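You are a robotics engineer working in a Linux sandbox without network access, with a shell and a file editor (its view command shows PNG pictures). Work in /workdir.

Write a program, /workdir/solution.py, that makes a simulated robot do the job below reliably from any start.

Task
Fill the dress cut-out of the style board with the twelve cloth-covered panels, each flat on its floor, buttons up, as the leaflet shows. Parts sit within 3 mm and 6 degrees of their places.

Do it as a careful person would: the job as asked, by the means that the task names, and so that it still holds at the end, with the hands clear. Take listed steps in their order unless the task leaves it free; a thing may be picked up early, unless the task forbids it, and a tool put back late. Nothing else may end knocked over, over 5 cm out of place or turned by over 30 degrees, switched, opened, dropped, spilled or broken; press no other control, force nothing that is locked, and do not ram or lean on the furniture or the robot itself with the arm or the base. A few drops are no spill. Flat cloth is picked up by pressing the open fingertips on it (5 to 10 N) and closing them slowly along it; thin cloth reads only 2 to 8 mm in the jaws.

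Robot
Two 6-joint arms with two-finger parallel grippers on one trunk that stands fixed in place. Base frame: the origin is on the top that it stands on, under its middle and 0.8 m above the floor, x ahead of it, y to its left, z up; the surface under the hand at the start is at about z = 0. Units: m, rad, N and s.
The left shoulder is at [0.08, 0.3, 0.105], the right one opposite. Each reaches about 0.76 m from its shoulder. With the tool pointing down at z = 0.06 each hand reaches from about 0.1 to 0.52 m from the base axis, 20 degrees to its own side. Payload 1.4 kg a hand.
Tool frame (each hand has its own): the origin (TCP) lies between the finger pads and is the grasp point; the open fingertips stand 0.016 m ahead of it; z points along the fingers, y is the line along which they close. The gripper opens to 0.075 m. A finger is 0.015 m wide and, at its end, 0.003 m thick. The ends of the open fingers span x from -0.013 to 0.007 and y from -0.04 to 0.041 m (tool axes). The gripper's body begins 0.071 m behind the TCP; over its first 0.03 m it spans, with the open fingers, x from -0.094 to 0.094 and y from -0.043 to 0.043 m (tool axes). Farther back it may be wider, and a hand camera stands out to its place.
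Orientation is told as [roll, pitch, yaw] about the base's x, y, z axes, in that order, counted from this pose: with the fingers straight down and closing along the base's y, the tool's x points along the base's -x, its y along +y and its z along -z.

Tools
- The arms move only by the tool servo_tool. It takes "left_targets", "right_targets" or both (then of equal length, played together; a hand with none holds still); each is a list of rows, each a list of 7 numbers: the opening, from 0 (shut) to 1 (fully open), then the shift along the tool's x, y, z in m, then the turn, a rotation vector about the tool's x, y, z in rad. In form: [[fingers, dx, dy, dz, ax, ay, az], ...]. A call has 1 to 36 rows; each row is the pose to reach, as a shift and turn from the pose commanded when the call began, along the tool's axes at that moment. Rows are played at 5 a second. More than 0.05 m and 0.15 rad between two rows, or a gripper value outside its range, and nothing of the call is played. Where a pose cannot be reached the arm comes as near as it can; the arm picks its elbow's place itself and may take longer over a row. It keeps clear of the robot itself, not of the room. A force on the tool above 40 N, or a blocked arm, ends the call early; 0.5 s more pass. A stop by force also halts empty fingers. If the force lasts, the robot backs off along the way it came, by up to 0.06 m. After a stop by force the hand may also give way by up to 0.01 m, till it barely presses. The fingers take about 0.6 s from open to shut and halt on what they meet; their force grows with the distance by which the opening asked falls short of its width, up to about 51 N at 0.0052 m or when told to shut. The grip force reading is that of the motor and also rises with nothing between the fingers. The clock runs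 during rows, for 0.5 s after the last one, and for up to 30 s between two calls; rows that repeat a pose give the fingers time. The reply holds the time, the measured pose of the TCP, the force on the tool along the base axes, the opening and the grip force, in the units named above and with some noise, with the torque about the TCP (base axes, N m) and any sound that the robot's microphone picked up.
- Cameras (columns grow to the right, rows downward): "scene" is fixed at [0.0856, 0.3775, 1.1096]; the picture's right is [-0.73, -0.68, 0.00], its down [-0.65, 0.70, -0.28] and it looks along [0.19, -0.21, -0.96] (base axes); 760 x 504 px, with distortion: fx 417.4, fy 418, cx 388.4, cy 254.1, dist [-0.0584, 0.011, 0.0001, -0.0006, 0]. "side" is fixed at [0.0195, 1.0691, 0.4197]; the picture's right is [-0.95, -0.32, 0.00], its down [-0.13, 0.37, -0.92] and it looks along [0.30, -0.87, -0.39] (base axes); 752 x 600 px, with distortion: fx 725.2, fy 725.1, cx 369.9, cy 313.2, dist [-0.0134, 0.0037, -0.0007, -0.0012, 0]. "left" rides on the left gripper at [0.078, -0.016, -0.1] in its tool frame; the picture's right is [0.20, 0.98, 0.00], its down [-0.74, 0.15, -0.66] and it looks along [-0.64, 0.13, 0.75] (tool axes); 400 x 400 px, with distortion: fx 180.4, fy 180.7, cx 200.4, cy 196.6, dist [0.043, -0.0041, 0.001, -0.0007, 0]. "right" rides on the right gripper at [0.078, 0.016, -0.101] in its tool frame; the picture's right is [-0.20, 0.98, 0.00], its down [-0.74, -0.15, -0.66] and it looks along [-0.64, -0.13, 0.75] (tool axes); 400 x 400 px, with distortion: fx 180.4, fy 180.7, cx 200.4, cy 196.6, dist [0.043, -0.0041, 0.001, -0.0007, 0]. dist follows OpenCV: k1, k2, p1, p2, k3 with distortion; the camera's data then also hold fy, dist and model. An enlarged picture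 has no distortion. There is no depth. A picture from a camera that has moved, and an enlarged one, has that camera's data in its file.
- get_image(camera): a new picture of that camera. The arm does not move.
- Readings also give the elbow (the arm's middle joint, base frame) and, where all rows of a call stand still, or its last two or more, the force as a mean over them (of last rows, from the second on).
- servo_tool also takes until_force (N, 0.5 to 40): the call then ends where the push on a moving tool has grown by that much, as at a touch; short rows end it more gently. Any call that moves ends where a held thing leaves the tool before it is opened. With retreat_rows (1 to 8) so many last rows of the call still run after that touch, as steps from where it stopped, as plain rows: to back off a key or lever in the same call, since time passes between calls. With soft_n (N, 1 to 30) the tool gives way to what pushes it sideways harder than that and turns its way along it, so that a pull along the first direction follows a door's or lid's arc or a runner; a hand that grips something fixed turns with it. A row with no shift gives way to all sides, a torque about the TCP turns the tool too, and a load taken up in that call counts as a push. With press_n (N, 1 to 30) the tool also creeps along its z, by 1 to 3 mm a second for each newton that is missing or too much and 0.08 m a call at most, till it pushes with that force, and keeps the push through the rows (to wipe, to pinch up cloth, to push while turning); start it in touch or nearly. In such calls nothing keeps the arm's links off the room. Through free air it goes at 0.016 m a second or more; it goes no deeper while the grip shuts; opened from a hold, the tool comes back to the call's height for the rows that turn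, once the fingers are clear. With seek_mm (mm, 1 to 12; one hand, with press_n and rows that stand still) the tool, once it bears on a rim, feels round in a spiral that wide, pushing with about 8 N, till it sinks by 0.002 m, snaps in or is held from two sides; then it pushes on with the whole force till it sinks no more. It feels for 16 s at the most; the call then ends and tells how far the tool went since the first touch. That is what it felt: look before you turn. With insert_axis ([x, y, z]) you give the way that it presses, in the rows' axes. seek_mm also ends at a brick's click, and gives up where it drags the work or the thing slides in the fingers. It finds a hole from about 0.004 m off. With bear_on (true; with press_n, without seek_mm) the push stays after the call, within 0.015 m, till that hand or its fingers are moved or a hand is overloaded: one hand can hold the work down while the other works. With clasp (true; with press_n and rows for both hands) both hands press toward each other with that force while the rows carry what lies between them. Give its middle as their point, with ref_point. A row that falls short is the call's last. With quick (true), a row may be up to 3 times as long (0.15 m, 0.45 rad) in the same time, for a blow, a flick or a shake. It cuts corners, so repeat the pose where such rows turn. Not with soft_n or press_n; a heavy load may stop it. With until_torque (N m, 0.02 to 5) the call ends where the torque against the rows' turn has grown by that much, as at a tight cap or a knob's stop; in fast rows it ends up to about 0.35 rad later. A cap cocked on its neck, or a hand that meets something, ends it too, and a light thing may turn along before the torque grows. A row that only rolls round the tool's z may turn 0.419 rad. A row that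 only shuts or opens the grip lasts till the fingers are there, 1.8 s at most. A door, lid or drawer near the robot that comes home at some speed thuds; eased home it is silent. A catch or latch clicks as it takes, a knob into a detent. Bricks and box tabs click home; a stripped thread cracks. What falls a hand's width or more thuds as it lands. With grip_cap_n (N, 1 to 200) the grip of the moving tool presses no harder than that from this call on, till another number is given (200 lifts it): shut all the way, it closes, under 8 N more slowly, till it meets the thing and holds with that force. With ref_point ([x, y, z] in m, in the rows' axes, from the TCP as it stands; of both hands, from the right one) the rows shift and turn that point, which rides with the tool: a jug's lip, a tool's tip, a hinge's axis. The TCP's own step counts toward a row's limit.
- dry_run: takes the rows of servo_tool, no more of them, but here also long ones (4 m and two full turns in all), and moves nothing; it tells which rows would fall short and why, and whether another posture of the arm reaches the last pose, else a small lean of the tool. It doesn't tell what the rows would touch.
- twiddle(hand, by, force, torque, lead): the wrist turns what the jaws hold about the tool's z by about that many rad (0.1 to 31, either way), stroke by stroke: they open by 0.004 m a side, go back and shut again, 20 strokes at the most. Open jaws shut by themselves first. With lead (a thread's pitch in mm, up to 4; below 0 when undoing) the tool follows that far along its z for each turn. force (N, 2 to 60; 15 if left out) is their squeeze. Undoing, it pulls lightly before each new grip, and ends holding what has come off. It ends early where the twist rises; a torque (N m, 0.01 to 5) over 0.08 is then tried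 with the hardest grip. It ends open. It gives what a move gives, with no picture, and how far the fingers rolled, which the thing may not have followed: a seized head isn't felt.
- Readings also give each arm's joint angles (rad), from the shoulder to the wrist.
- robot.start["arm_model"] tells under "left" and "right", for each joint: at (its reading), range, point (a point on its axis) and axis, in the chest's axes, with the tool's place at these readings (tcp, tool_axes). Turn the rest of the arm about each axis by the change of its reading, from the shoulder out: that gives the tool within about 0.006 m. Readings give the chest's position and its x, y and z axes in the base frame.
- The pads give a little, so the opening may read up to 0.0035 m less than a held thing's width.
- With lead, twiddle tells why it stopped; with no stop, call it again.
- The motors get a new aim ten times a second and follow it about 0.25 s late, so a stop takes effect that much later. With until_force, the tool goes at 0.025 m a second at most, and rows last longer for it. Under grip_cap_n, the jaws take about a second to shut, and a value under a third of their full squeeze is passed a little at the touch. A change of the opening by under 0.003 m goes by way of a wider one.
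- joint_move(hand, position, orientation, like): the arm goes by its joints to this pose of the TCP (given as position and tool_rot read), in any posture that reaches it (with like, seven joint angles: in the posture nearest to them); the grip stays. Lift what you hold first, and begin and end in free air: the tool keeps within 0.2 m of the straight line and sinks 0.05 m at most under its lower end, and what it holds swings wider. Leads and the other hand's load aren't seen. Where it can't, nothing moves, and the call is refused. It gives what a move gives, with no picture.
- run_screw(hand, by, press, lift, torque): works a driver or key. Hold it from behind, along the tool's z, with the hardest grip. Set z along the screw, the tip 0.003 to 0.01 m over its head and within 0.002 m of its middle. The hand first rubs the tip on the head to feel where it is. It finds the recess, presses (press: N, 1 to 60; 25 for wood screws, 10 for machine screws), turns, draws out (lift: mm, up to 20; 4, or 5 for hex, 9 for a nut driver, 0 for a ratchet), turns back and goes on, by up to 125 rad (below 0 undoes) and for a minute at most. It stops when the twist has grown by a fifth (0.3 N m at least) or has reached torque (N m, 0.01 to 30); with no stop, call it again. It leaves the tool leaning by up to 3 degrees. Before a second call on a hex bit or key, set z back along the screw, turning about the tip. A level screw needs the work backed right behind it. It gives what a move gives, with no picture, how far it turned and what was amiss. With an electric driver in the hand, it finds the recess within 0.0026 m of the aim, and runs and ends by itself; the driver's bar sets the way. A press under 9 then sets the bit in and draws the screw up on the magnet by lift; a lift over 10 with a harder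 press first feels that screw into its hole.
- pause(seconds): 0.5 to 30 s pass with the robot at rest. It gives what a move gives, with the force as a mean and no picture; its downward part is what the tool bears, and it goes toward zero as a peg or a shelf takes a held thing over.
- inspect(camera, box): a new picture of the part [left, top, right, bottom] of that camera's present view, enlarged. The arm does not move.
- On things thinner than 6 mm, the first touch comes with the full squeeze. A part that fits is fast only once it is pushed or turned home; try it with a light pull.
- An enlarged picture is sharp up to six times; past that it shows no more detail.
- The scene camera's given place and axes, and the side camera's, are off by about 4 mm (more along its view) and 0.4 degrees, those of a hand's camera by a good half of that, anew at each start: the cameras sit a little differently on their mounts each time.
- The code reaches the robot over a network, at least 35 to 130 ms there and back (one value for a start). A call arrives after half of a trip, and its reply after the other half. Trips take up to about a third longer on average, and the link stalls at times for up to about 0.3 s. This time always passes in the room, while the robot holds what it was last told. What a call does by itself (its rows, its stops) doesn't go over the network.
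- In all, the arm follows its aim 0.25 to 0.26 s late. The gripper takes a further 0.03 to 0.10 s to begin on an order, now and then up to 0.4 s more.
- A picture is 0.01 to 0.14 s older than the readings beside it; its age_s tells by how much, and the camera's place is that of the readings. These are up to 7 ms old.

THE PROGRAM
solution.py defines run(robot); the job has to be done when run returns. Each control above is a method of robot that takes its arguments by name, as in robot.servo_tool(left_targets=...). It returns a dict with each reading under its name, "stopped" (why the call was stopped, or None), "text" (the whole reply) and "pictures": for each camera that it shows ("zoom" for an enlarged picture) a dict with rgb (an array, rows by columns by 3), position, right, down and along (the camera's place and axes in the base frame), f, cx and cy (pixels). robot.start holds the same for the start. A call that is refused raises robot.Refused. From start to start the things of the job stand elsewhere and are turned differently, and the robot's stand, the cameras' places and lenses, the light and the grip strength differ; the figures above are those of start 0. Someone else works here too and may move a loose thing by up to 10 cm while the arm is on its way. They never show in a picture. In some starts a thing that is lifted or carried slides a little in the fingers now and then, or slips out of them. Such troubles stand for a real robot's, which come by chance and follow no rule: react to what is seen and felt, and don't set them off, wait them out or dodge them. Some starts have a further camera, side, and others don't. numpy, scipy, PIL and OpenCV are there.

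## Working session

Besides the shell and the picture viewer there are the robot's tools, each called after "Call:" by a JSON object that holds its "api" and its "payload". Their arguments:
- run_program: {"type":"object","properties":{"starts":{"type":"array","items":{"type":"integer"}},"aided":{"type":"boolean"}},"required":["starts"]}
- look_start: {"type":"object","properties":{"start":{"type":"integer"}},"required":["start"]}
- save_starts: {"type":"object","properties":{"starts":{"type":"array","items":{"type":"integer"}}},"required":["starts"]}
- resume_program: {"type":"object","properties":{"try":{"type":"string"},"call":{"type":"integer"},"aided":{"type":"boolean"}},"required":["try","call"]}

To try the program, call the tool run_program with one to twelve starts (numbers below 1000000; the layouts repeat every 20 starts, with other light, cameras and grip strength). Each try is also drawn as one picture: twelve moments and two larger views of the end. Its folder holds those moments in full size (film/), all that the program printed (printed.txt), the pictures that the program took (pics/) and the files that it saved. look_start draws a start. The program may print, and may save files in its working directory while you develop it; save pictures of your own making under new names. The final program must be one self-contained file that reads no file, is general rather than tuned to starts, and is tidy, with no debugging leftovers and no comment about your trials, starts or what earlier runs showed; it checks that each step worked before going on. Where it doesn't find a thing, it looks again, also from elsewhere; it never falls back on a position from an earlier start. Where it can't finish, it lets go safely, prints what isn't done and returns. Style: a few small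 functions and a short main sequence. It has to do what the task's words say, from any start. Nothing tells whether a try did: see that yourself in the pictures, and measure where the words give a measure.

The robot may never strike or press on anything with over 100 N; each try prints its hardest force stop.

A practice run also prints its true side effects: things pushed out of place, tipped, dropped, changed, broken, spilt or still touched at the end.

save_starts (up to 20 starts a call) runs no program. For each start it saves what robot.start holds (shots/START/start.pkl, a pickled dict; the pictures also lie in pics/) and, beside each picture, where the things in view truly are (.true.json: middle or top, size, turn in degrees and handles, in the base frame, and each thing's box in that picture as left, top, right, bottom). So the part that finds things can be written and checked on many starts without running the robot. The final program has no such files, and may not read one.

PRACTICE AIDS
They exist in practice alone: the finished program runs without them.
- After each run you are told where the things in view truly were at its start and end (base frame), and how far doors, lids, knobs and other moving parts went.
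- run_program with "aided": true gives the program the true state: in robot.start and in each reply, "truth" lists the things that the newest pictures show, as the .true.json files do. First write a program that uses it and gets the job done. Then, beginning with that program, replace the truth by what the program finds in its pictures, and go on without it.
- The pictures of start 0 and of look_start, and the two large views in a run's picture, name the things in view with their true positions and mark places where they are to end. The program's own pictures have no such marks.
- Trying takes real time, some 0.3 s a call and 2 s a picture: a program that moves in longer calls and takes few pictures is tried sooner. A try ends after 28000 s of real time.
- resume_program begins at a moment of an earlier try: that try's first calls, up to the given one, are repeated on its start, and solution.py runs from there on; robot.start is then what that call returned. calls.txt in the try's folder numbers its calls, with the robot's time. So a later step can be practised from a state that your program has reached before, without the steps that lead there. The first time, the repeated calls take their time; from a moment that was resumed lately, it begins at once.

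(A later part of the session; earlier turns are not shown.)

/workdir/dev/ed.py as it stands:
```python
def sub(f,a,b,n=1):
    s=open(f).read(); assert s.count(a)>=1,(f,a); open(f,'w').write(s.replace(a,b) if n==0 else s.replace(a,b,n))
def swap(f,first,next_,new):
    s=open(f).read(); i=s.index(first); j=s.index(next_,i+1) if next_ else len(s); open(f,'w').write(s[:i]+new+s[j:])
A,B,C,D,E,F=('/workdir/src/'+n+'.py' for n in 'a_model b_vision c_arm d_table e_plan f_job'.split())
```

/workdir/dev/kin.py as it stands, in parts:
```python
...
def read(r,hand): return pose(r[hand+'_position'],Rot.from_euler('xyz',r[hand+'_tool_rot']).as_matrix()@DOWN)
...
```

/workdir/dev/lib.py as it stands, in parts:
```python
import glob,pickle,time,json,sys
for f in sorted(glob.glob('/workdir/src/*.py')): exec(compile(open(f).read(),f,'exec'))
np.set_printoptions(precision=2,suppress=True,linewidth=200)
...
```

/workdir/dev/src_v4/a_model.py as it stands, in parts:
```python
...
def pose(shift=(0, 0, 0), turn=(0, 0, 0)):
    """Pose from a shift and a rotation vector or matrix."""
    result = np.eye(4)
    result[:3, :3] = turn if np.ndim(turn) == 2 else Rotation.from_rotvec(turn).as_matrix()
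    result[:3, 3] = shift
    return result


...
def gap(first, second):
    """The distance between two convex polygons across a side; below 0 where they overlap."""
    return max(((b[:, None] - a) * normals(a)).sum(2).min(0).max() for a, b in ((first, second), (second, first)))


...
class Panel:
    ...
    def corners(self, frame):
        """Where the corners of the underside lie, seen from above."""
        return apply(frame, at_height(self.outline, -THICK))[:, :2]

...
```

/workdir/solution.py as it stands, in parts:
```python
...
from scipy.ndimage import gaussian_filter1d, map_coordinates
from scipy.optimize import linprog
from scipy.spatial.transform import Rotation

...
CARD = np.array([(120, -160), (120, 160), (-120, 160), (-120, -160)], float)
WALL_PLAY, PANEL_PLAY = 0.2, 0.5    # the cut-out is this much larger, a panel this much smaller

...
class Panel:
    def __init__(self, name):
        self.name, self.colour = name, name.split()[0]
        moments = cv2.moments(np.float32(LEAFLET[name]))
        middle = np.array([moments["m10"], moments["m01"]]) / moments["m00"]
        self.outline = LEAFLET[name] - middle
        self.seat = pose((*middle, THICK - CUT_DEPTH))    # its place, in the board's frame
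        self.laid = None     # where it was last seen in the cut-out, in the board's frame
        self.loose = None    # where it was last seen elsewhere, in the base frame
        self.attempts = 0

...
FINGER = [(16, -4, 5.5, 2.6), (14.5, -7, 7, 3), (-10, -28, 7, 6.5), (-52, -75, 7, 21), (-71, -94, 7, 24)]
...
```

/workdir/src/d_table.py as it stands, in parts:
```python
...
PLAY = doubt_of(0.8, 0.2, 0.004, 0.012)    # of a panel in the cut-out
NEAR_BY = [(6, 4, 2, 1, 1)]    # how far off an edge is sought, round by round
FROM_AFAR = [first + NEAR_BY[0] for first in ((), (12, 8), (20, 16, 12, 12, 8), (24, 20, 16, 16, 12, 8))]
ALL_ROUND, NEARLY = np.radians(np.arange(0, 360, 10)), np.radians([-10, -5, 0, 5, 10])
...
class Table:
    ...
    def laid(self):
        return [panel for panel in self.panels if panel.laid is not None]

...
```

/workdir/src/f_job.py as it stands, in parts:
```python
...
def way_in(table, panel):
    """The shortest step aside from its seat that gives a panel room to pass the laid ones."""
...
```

```bash
cd /workdir; cat src/e_plan.py src/f_job.py; cat dev/x0.py
```

```text
# ---------------------------------------------------------------- choosing arm and grasp

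def grasp_at(tilt, azimuth):
    """The tool's pose in the frame of a panel that it holds by the button, leaning back by the tilt."""
    height = 4 + 5.5 * np.cos(tilt) + 7 * abs(np.sin(tilt))
    return up(height) @ spin(azimuth) @ pose(turn=(0, -tilt, 0)) @ DOWN @ up(-10.5)


TILTS = np.radians([-8, 0, 8, 16, 22, 28, 34, 39, 44, 48, 52, 56])
GRASPS = np.array([[grasp_at(tilt, azimuth) for azimuth in ALL_ROUND] for tilt in TILTS])
RESTS = [pose((x, y, THICK)) for x in (-95, 95) for y in (25, -55)]    # on the board, beside the cut-out
MAST, TRAY_RIM = np.array([20, 0]), 13
STRAINS = np.array([2, 2, 4, 2, 2, 2])    # of each joint at its limit; a straight elbow misreads forces
HAND_CORNERS = [(-94, -45, -71), (-94, 45, -71), (-130, 0, -175)]


def above(tool):
    return up(35) @ tool @ up(-20)


def obstacles(table):
    """Upright cylinders round what stands on the table: middle, radius and top."""
    found = [(foot, 55, np.inf) for foot in (MAST, *(arm.base[:2] for arm in table.arms))]
    found += [(table.board[:2, 3], 200, BOARD_TOP + THICK - CUT_DEPTH + BUTTON_TOP), (MAST, np.inf, TRAY_RIM)]
    for place in (panel.loose for panel in table.panels if panel.loose is not None):
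        found += [(place[:2, 3], 55, place[2, 3]), (place[:2, 3], BUTTON_RADIUS, place[2, 3] + BUTTON_TOP)]
    return found


def hand_room(table, arm, tools):
    """How far hand and camera keep off the obstacles and the leaflet."""
    rooms = []
    for corner, size in [(1.12 * arm.mount[:3, 3], 18)] + [(corner, 0) for corner in HAND_CORNERS]:
        points = tools @ (*corner, 1)
        x, y, z, _ = np.moveaxis(points @ inv(table.leaflet).T, -1, 0)
        rooms.append(np.maximum(abs(x) - 215, 0.5 * z - 0.87 * y) - size)
        rooms += [np.maximum(norm(points[..., :2] - middle, axis=-1) - radius, points[..., 2] - top) - size
                  for middle, radius, top in obstacles(table)]
    return np.min(rooms, 0)


def effort(table, arm, frame):
    """How awkward each grasp of a panel at this pose is; infinite where it can't be made."""
    cost = 4 * TILTS[:, None] ** 2
    for tools in (frame @ GRASPS, up(30) @ frame @ GRASPS, above(frame @ GRASPS)):
        joints, room = arm.joints_for(tools), hand_room(table, arm, tools)
        play = slack(joints)
        strain = (STRAINS * np.exp(-abs(play) / 0.1) + 300 * np.maximum(0.04 - play, 0)).sum(-1)
        fine = (room > -7) & (play.min(-1) > -0.12) & (joints[..., 0] * np.sign(arm.base[1]) > -1.2)
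        cost = np.where(fine, cost + strain + 12 * np.exp(-room / 7), np.inf)
    return cost + joints[..., 4] ** 2 + 0.1 * joints[..., 5] ** 2


def is_free(table, panel, rest):
    """Whether the panel can lie at this place on the board with room between it and the others."""
    places = [(p, p.laid) for p in table.laid()]
    places += [(p, inv(table.board) @ p.loose) for p in table.panels if p.loose is not None and p is not panel]
    return all(gap(panel.corners(rest), other.corners(place)) > 7 for other, place in places)


def routes(table, panel, hops):
    """Ways to the seat with at most so many rests: (effort by grasp, arm, where to put the panel next)."""
    found = [(effort(table, arm, table.board @ panel.seat) + np.where(TILTS < 0.6, 8 * TILTS ** 2, np.inf)[:, None],
              arm, panel.seat) for arm in table.arms]
    if hops:
        onward = routes(table, panel, hops - 1)
        onward = {arm: np.min([cost for cost, other, _ in onward if other is arm], 0) for arm in table.arms}
        for rest in RESTS:
            unturned = {arm: effort(table, arm, table.board @ rest) for arm in table.arms}
            for k, turn in enumerate(ALL_ROUND):
                if is_free(table, panel, rest @ spin(turn)):
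                    there = {arm: np.roll(cost, -k, 1) for arm, cost in unturned.items()}
                    later = 3 + min((there[arm] + onward[arm]).min() for arm in table.arms)
                    found += [(there[arm] + later, arm, rest @ spin(turn)) for arm in table.arms]
    return found


def plan(table, panel, frame):
    """The arm, the grasp and the place on the board for the next move of a panel that lies at this pose."""
    here = {arm: effort(table, arm, frame) for arm in table.arms}
    cost, arm, place = min(((cost + here[arm], arm, place) for cost, arm, place in routes(table, panel, 2)),
                           key=lambda route: route[0].min())
    if np.isinf(cost.min()):
        raise Setback("it is out of reach")
    index = np.unravel_index(cost.argmin(), cost.shape)
    log('plan', panel.name, arm.hand, 'seat' if place is panel.seat else place[:2, 3], 'tilt', round(TILTS[index[0]] * 57.3), float(cost.min()), arm.joints_for(frame @ GRASPS[index]), arm.joints_for(table.board @ place @ GRASPS[index]))
    return arm, GRASPS[index], place

# ---------------------------------------------------------------- picking and laying

OPEN, AJAR, HOVER = 36, 25, CUT_DEPTH + 2.5
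EDGE_ON = 45    # a hand's camera can't make out a print from less than this height over it
IN_HAND, LYING = doubt_of(2, 1.5, 0.015, 0.1), doubt_of(4, 1, 0.01, 0.1)


def spot(arm, panel, guess):
    """A panel's pose as the hand's camera shows it: at the guess, else moved, raised or tipped."""
    view = arm.look(MEDIUM)
    seen = find_panel(view, panel, [guess], 36, NEARLY, ANY_POSE)
    if seen is None:
        guesses = [levelled(guess, height) @ tip for height in (LOOSE_TOP, LOOSE_TOP + 25) for tip in TIPS]
        return find_panel(arm.look(), panel, guesses, 110, ALL_ROUND, ANY_POSE)
    free, flat = fit_panel(view, panel, seen, ANY_POSE), fit_panel(view, panel, levelled(seen, seen[2, 3]), FLAT)
    log(' spot', slope(free.frame) * 57.3, free.score, slope(flat.frame) * 57.3, flat.score)
    return flat.frame if flat.score > free.score - 0.02 else free.frame


def pick(table, arm, panel, grasp):
    """Look at a loose panel from above, take it by its button and lift it."""
    arm.opening, expected = OPEN, panel.loose
    travel(table, arm, above(expected @ grasp))
    panel.loose = spot(arm, panel, expected)
    if panel.loose is None:
        raise Setback("it isn't where it was")
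    in_reach = slack(arm.joints_for(up(30) @ panel.loose @ grasp)).min() > 0
    if apart(expected, panel.loose, (1, 1, 0.5, 150, 150, 100)) > (35 if in_reach else 6):
        raise Setback("it needs another grasp where it lies now")
    log(' seen', twist(inv(expected) @ panel.loose) * DEG, panel.loose[2, 3])
    near = up(max(15, EDGE_ON + 5 - (grasp @ arm.mount)[2, 3]))
    arm.move(up(30) @ panel.loose @ grasp, near @ panel.loose @ grasp, speed=25)
    seen, _, score = fit_panel(arm.look(CLOSE), panel, panel.loose, ROUGHLY)
    log(' near', twist(inv(panel.loose) @ seen) * DEG, score)
    if score < 0.7:
        raise Setback("it doesn't show between the fingers")
    arm.move(up(10) @ seen @ grasp, seen @ grasp, speed=12)
    log(' at', twist(inv(seen @ grasp) @ arm.frame()) * DEG)
    arm.grip(0)
    log(' grip', arm.width(), arm.reading("finger_force"))
    if not arm.holds():
        raise Setback("the fingers don't hold its button")
    arm.held = arm.taken = inv(arm.frame()) @ seen
    arm.move(up(12) @ seen @ grasp, above(seen @ grasp), speed=25)


def see_held(arm, view, panel):
    """The held panel's pose; it may have slid in the fingers."""
    if not arm.holds():
        raise Setback("it has slipped out of the fingers")
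    guess = arm.frame() @ arm.taken
    if view.eye(guess)[2] < EDGE_ON:
        return guess
    fit = fit_panel(view, panel, guess, IN_HAND)
    if fit.score < 0.85 or apart(guess, fit.frame, (1, 1, 1, 100, 100, 20)) > 6:
        found = find_panel(view, panel, [guess @ tip for tip in TIPS], 16, 3 * NEARLY, ANY_POSE)
        log('   SLID', fit.score, twist(inv(guess) @ fit.frame) * DEG, found is not None and twist(inv(guess) @ found) * DEG)
        if found is not None and fit_panel(view, panel, found, IN_HAND).score > fit.score:
            arm.taken = inv(arm.frame()) @ found
            return found
    if fit.score < 0.7:
        raise Setback("it doesn't show in the fingers")
    return fit.frame


def sight(table, arm, panel):
    """Where the held panel is, in the board's frame."""
    view, tool = arm.look(MEDIUM), arm.frame()
    frame = see_held(arm, view, panel)
    change = twist(inv(tool @ arm.held) @ frame) * DEG  # log
    arm.held = inv(tool) @ frame
    view.blockers += panel.solids(frame, np.clip(frame[2, 3] - BOARD_TOP - 9, 1, 12))
    board = board_from_hand(table, view)
    arm.learn(board, levelled(board, BOARD_TOP))
    moved = twist(inv(table.board) @ board) * DEG  # log
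    table.board = levelled(arm.frame() @ inv(tool) @ board, BOARD_TOP)
    log('  sight', twist(inv(panel.seat) @ inv(board) @ frame) * DEG, 'held', change.round(1), arm.width(), 'board', moved.round(1), table.fit.score)
    return inv(board) @ frame


def shift(arm, now, *targets, speed):
    """Move the held panel from where it was sighted through poses in the board's frame."""
    board = arm.frame() @ arm.held @ inv(now)
    arm.move(*(board @ target @ inv(arm.held) for target in targets), speed=speed)


def bring(table, arm, panel, target, within):
    """Correct the held panel's pose by sight till it is near the target. Gives where it is."""
    for _ in range(5):
        now = sight(table, arm, panel)
        if apart(target, now, (1, 1, 0.3, 30, 30, 50)) < within:
            return now
        shift(arm, now, up(8) @ target, target, speed=25)
    raise Setback("it can't be brought over its place")


def lower(arm, rows=16):
    """Let the held panel sink straight down till it bears lightly."""
    down = arm.frame()[:3, :3].T @ (0, 0, -1)
    arm.play([arm.joints()] * rows, press_n=3, insert_axis=down.tolist())


def way_in(table, panel):
    """The shortest step aside from its seat that gives a panel room to pass the laid ones."""
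    others = [p.corners(p.laid) for p in table.laid()]

    def merit(step):
        return min([5] + [gap(panel.corners(step @ panel.seat), other) for other in others]) - norm(step[:2, 3]) / 20

    return max((pose((r * np.cos(a), r * np.sin(a), 0)) for r in (0, 4, 7, 12, 25, 45) for a in ALL_ROUND), key=merit)


def settle(table, arm, panel, hover):
    """Line the panel up just over the card and lower it; it is only steered in the air. True once it sits."""
    lowered = False
    for _ in range(8):
        now = sight(table, arm, panel)
        height = (now - panel.seat)[2, 3]
        if lowered: log(' LOWERED', panel.name, panel.sits(now))
        if lowered and panel.sits(now):
            return True
        if height > THICK - 1.5 or apart(hover, now, (1, 1, 0, 50, 50, 50)) > 6:
            break
        lowered = not lowered and (height < CUT_DEPTH - 1.5 or apart(hover, now, (1, 1, 0, 10, 10, 40)) < 1.3)
        if lowered:
            lower(arm)
        else:
            shift(arm, now, up(max(HOVER - height, 0)) @ now, up(2.5) @ hover, hover, speed=4)
    shift(arm, now, up(30) @ now, speed=15)
    return False


def insert(table, arm, panel):
    """Come down beside the laid panels, slide up to them over the card and sink into the cut-out."""
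    hover = up(HOVER) @ panel.seat
    for _ in range(3):
        aside = way_in(table, panel) @ hover
        now = bring(table, arm, panel, up(25) @ aside, 4)
        shift(arm, now, up(10) @ aside, up(2) @ aside, up(2) @ hover, hover, speed=8)
        if settle(table, arm, panel, hover):
            return
    raise Setback("it doesn't go in")


def rest_at(table, arm, panel, place):
    """Put the held panel down on the card, for a new grasp."""
    now = bring(table, arm, panel, up(35) @ place, 14)
    shift(arm, now, up(25) @ place, up(5) @ place, speed=15)
    lower(arm)


def release(arm, panel, loose):
    arm.held, panel.loose = None, loose
    arm.grip(AJAR)
    arm.move(up(15) @ arm.frame(), above(arm.frame()), speed=25)


def confirm(table, arm, panel):
    """See from the hand above it that a panel sits at its place."""
    view, panel.laid, panel.loose = arm.look(MEDIUM), None, None
    rest_of_view = View(view.picture, view.frame, view.blockers + panel.solids(table.board @ panel.seat, 1))
    board = board_from_hand(table, rest_of_view)
    frame, _, score = fit_panel(view, panel, board @ panel.seat, LYING)
    log(' LEFT', panel.name, twist(inv(board @ panel.seat) @ frame) * DEG)
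    if score < 0.75 or not panel.sits(inv(board) @ frame):
        raise Setback(f"the {panel.name} hasn't stayed at its place")
    panel.laid = levelled(inv(board) @ frame, panel.seat[2, 3])


def still_sits(view, board, panel):
    frame = find_panel(view, panel, [board @ panel.seat], 6, [0], doubt_of(4, 0.5, 0.005, 0.1))
    log('CHECK', panel.name, frame is not None and twist(inv(board @ panel.seat) @ frame) * DEG)
    return frame is not None and panel.sits(inv(board) @ frame)


def check_all(table):
    """With the hands clear, see that the laid panels still sit; a hand takes a closer look where in doubt."""
    park(table)
    view = close_up(table.scene, table.scene.first, table.board, 190)
    board = see_board(table, view, table.board, FLAT, FROM_AFAR)
    for panel in table.laid():
        if board is None or not still_sits(view, board, panel):
            arm, grasp, _ = plan(table, panel, table.board @ panel.seat)
            park(table, but=arm)
            travel(table, arm, above(table.board @ panel.seat @ grasp))
            confirm(table, arm, panel)


def rise(arm):
    arm.move(up(max(0, CRUISE - arm.frame()[2, 3])) @ arm.frame(), speed=20)


def put_back(table, arm, panel):
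    back = panel.loose @ inv(arm.held)
    rise(arm)
    travel(table, arm, above(back))
    arm.move(up(8) @ back, speed=15)


def recover(table, arm, panel):
    """Back out after a setback: a panel that is still held is set down, if it can be where it was taken."""
    if arm.held is not None:
        with suppress(Setback):
            if arm.holds():
                put_back(table, arm, panel)
        with suppress(Setback):
            if arm.holds():
                lower(arm, 36)
        arm.held = panel.loose = None
    with suppress(Setback):
        arm.grip(AJAR)
        rise(arm)


def move_on(table, panel):
    """Take a loose panel to its seat, or to a rest on the way there."""
    if not table.board_found:
        find_board(table)
    for arm in table.arms:
        if not arm.calibrated:
            calibrate(table, arm)
    if panel.loose is None:
        find_panels(table, panel)
    arm, grasp, place = plan(table, panel, panel.loose)
    park(table, but=arm)
    pick(table, arm, panel, grasp)
    travel(table, arm, above(table.board @ place @ grasp))
    if place is panel.seat:
        insert(table, arm, panel)
        release(arm, panel, None)
        confirm(table, arm, panel)
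    else:
        rest_at(table, arm, panel, place)
        release(arm, panel, table.board @ place)


def next_panel(table):
    """The first panel in the leaflet that isn't laid; one that keeps failing gets its last tries at the end."""
    left = [panel for panel in table.panels if panel.laid is None and panel.attempts < 14]
    return min(left, key=lambda panel: panel.attempts > 9, default=None)


def run(robot):
    table = Table(robot)
    setbacks = 0  # log
    while panel := next_panel(table):
        panel.attempts += 1
        try:
            move_on(table, panel)
            if not next_panel(table):
                check_all(table)
        except Setback as setback:
            print(f"{panel.name}: {setback}")
            log('SETBACK', panel.name, setback)
            for arm in table.arms:
                recover(table, arm, panel)
            setbacks += 1  # log
            if setbacks > 12 or table.sweeps > 3: break  # log
    with suppress(Setback):
        park(table)
    missing = [panel.name for panel in table.panels if panel.laid is None]
    print("Not in place: " + ", ".join(missing) if missing else "All twelve panels sit in the cut-out.")
import pickle
np.set_printoptions(precision=2,suppress=True,linewidth=200)
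DEG=np.array([1,1,1,57.3,57.3,57.3])
def truth_pose(t):
    T=pose([t['centre'][0]*1e3,t['centre'][1]*1e3,t['foot_top_z'][0]*1e3])@spin(np.radians(t['yaw']))
    if t['name'].startswith('dress'): return T@up(21)
    o=Panel(t['name'][:-6]).outline; return T@pose([*-(o.max(0)+o.min(0))/2,THICK])
import time
def log(*a):
    with open('log.txt','a') as f: print(*[round(x,2) if isinstance(x,float) else x for x in a],file=f)
```

```bash
cd /workdir; cp -r src dev/src_v42; cd dev; python3 - <<'E'
from ed import *
swap(F,'def way_in','def settle','''def way_in(table, panel):
    """The shortest step aside from its seat that gives a panel room to pass the laid ones."""
    def room(step):
        return min([5] + [gap(panel.corners(panel.seat) + step, p.corners(p.laid)) for p in table.laid()])

    steps = [r * np.array([np.cos(a), np.sin(a)]) for r in (0, 4, 7, 12, 25, 45) for a in ALL_ROUND]
    best = max(steps, key=lambda step: room(step) + 3 * min(room(step / 3) + 1, 0) - norm(step) / 20)
    return pose((*best, 0))


''')
sub(D,'NEAR_BY = [(6, 4, 2, 1, 1)] ','NEAR_BY = [(6, 4, 2, 1, 1), (3, 2, 1, 1)] ')
E
cd /workdir; cat > dev/t20.py <<'E'
import glob, numpy as np, types
def load(d):
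    g={}; exec(''.join(open(f).read() for f in sorted(glob.glob(d+'/*.py')))+'\nlog=lambda *a:0\n',g); return g
old,new=load('dev/src_v42'),load('src')
rng=np.random.default_rng(0)
def T(g,names,noise):
    t=types.SimpleNamespace(); ps=[g['Panel'](n) for n in names]
    for p,n in zip(ps,noise): p.laid=p.seat@g['pose']((n[0],n[1],0),(0,0,n[2]))
    t.laid=lambda:ps; return t
names=list(old['LEAFLET'])
diff=0;tot=0
for trial in range(20):
    noise=rng.normal(size=(12,3))*[0.6,0.6,0.008]*(trial>0)
    for k,n in enumerate(names):
        a=old['way_in'](T(old,names[:k],noise),old['Panel'](n))[:2,3]; b=new['way_in'](T(new,names[:k],noise),new['Panel'](n))[:2,3]
        tot+=1
        if trial==0 or abs(a-b).max()>0.01: print(trial,n,a.round(1),b.round(1))
print('enclosed')
for k,n in enumerate(names):
    o=[m for m in names if m!=n]; noise=np.zeros((12,3))
    print(n,old['way_in'](T(old,o,noise),old['Panel'](n))[:2,3].round(1),new['way_in'](T(new,o,noise),new['Panel'](n))[:2,3].round(1))
E
python3 dev/t20.py
```

```text
0 pink bodice [0. 0.] [0. 0.]
0 yellow bodice [7. 0.] [7. 0.]
0 green sleeve [-6.1  3.5] [-6.1  3.5]
0 blue sleeve [7. 0.] [7. 0.]
0 purple waistband [-4.5 -5.4] [-4.5 -5.4]
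0 orange peplum [-4.5 -5.4] [-4.5 -5.4]
0 teal peplum [  6.  -10.4] [  6.  -10.4]
0 blue gore [-4.5 -5.4] [-4.5 -5.4]
0 green gore [-4.5 -5.4] [-4.5 -5.4]
0 red gore [ -0. -45.] [ -0. -45.]
0 yellow flounce [-4.5 -5.4] [-4.5 -5.4]
0 pink flounce [  6.  -10.4] [  6.  -10.4]
enclosed
pink bodice [0. 0.] [0. 0.]
yellow bodice [0. 0.] [0. 0.]
green sleeve [-6.1  3.5] [-6.1  3.5]
blue sleeve [7. 0.] [7. 0.]
purple waistband [0. 0.] [0. 0.]
orange peplum [-42.3  15.4] [0. 0.]
teal peplum [44.3  7.8] [0. 0.]
blue gore [0. 0.] [0. 0.]
green gore [0. 0.] [0. 0.]
red gore [0. 0.] [0. 0.]
yellow flounce [-10.4  -6. ] [-10.4  -6. ]
pink flounce [  6.  -10.4] [  6.  -10.4]
```

```bash
cd /workdir; cat > dev/final.py <<'E'
import glob,re,ast
src=''.join(open(f).read() for f in sorted(glob.glob('/workdir/src/*.py')))
lines=[l for l in src.split('\n') if not (re.search(r'(?<![\w.])log\(',l) or l.rstrip().endswith('# log'))]
out='\n'.join(lines)
out=re.sub(r'\n+(# -{20,})',r'\n\n\n\1',out).rstrip('\n')+'\n'
open('/workdir/solution.py','w').write(out)
tree=ast.parse(out)
for i,l in enumerate(out.split('\n'),1):
    if len(l)>120: print('long',i,len(l),l)
import collections,builtins
loads=collections.Counter(n.id for n in ast.walk(tree) if isinstance(n,ast.Name) and isinstance(n.ctx,ast.Load))
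attrs=collections.Counter(n.attr for n in ast.walk(tree) if isinstance(n,ast.Attribute) and isinstance(n.ctx,ast.Load))
defined=set(dir(builtins))
for n in ast.walk(tree):
    if isinstance(n,(ast.FunctionDef,ast.ClassDef)):
        defined.add(n.name)
        if not loads[n.name] and not attrs[n.name] and n.name not in('run','__init__'): print('unused def',n.name)
    if isinstance(n,ast.Name) and isinstance(n.ctx,ast.Store):
        defined.add(n.id)
        if not loads[n.id] and n.id!='_': print('unused name',n.id,n.lineno)
    if isinstance(n,ast.Attribute) and isinstance(n.ctx,ast.Store) and not attrs[n.attr]: print('unused attr',n.attr,n.lineno)
    if isinstance(n,ast.arg): defined.add(n.arg)
    if isinstance(n,ast.alias):
        defined.add(n.asname or n.name)
        if not loads[n.asname or n.name]: print('unused import',n.name)
    if isinstance(n,ast.ExceptHandler) and n.name: defined.add(n.name)
for f in ast.walk(tree):
    if isinstance(f,ast.FunctionDef):
        st={n.id for n in ast.walk(f) if isinstance(n,ast.Name) and isinstance(n.ctx,ast.Store)}|{a.arg for a in f.args.args}
        ld={n.id for n in ast.walk(f) if isinstance(n,ast.Name) and isinstance(n.ctx,ast.Load)}
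        if st-ld-{'_','self'}: print('unused local',f.name,st-ld-{'_','self'})
print('undefined',set(loads)-defined, len(out.split('\n')),'lines')
E
python3 dev/final.py
```

```text
long 439 122     fingers = [[(x, side * (opening / 2 + y), z) for z, *span, thick in FINGER[k:k + 2] for x in span for y in (0, thick)]
unused import linprog
unused name PANEL_PLAY 91
unused local rings {'lean'}
unused local fan {'lean'}
unused local diamond {'lean'}
undefined set() 1118 lines
```

```bash
cd /workdir/dev; python3 - <<'E'
from ed import *
sub(A,'from scipy.optimize import linprog\n','')
sub(A,'WALL_PLAY, PANEL_PLAY = 0.2, 0.5    # the cut-out is this much larger, a panel this much smaller','WALL_PLAY = 0.2    # the cut-out is this much larger than the dress')
sub(B,'''    fingers = [[(x, side * (opening / 2 + y), z) for z, *span, thick in FINGER[k:k + 2] for x in span for y in (0, thick)]
''','''    fingers = [[(x, side * (opening / 2 + y), z) for z, *xs, thick in FINGER[k:k + 2] for x in xs for y in (0, thick)]
''')
E
cd ..; python3 dev/final.py; grep -n "log(" solution.py; grep -n "#" solution.py; tail -25 solution.py
```

```text
unused local rings {'lean'}
unused local fan {'lean'}
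unused local diamond {'lean'}
undefined set() 1117 lines
246:    level = np.log(blur(rgb * weight, sigma) / (blur(weight, sigma) + 1e-6) + 0.12 * rgb[mask].mean())
421:    layers = np.dstack([np.log(view.rgb.min(2) + 10), view.clear()])
446:    seen = np.log(np.float32([picture["rgb"] for picture in pictures]).max((0, 3)) + 10)
17:# ---------------------------------------------------------------- poses
83:# ---------------------------------------------------------------- the dress
90:WALL_PLAY = 0.2    # the cut-out is this much larger than the dress
107:REPEAT = 21.25    # the prints repeat on one staggered lattice over the whole dress
159:        self.seat = pose((*middle, THICK - CUT_DEPTH))    # its place, in the board's frame
160:        self.laid = None     # where it was last seen in the cut-out, in the board's frame
161:        self.loose = None    # where it was last seen elsewhere, in the base frame
193:# ---------------------------------------------------------------- seeing
462:# ---------------------------------------------------------------- the arms
508:        self.taken = self.held = None    # the pose of a panel in the fingers: at the grasp, and as last seen
583:# ---------------------------------------------------------------- finding things
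585:LOOSE_TOP = THICK + 4.5    # between a panel on the table and one on a tray
586:PLAY = doubt_of(0.8, 0.2, 0.004, 0.012)    # of a panel in the cut-out
587:NEAR_BY = [(6, 4, 2, 1, 1), (3, 2, 1, 1)]    # how far off an edge is sought, round by round
593:MIDDLE = pose((400, 120, 0))    # of the space that the arms reach
594:CRUISE, NEAREST = 92, 240    # the hand's least height on its way, and how near to its base it dodges
596:BEHIND = pose((0, 185, -BOARD_TOP))    # the leaflet's foot, from the board as it lay at first
783:# ---------------------------------------------------------------- choosing arm and grasp
793:RESTS = [pose((x, y, THICK)) for x in (-95, 95) for y in (25, -55)]    # on the board, beside the cut-out
795:STRAINS = np.array([2, 2, 4, 2, 2, 2])    # of each joint at its limit; a straight elbow misreads forces
871:# ---------------------------------------------------------------- picking and laying
874:EDGE_ON = 45    # a hand's camera can't make out a print from less than this height over it
        release(arm, panel, table.board @ place)


def next_panel(table):
    """The first panel in the leaflet that isn't laid; one that keeps failing gets its last tries at the end."""
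    left = [panel for panel in table.panels if panel.laid is None and panel.attempts < 14]
    return min(left, key=lambda panel: panel.attempts > 9, default=None)


def run(robot):
    table = Table(robot)
    while panel := next_panel(table):
        panel.attempts += 1
        try:
            move_on(table, panel)
            if not next_panel(table):
                check_all(table)
        except Setback as setback:
            print(f"{panel.name}: {setback}")
            for arm in table.arms:
                recover(table, arm, panel)
    with suppress(Setback):
        park(table)
    missing = [panel.name for panel in table.panels if panel.laid is None]
    print("Not in place: " + ", ".join(missing) if missing else "All twelve panels sit in the cut-out.")
```

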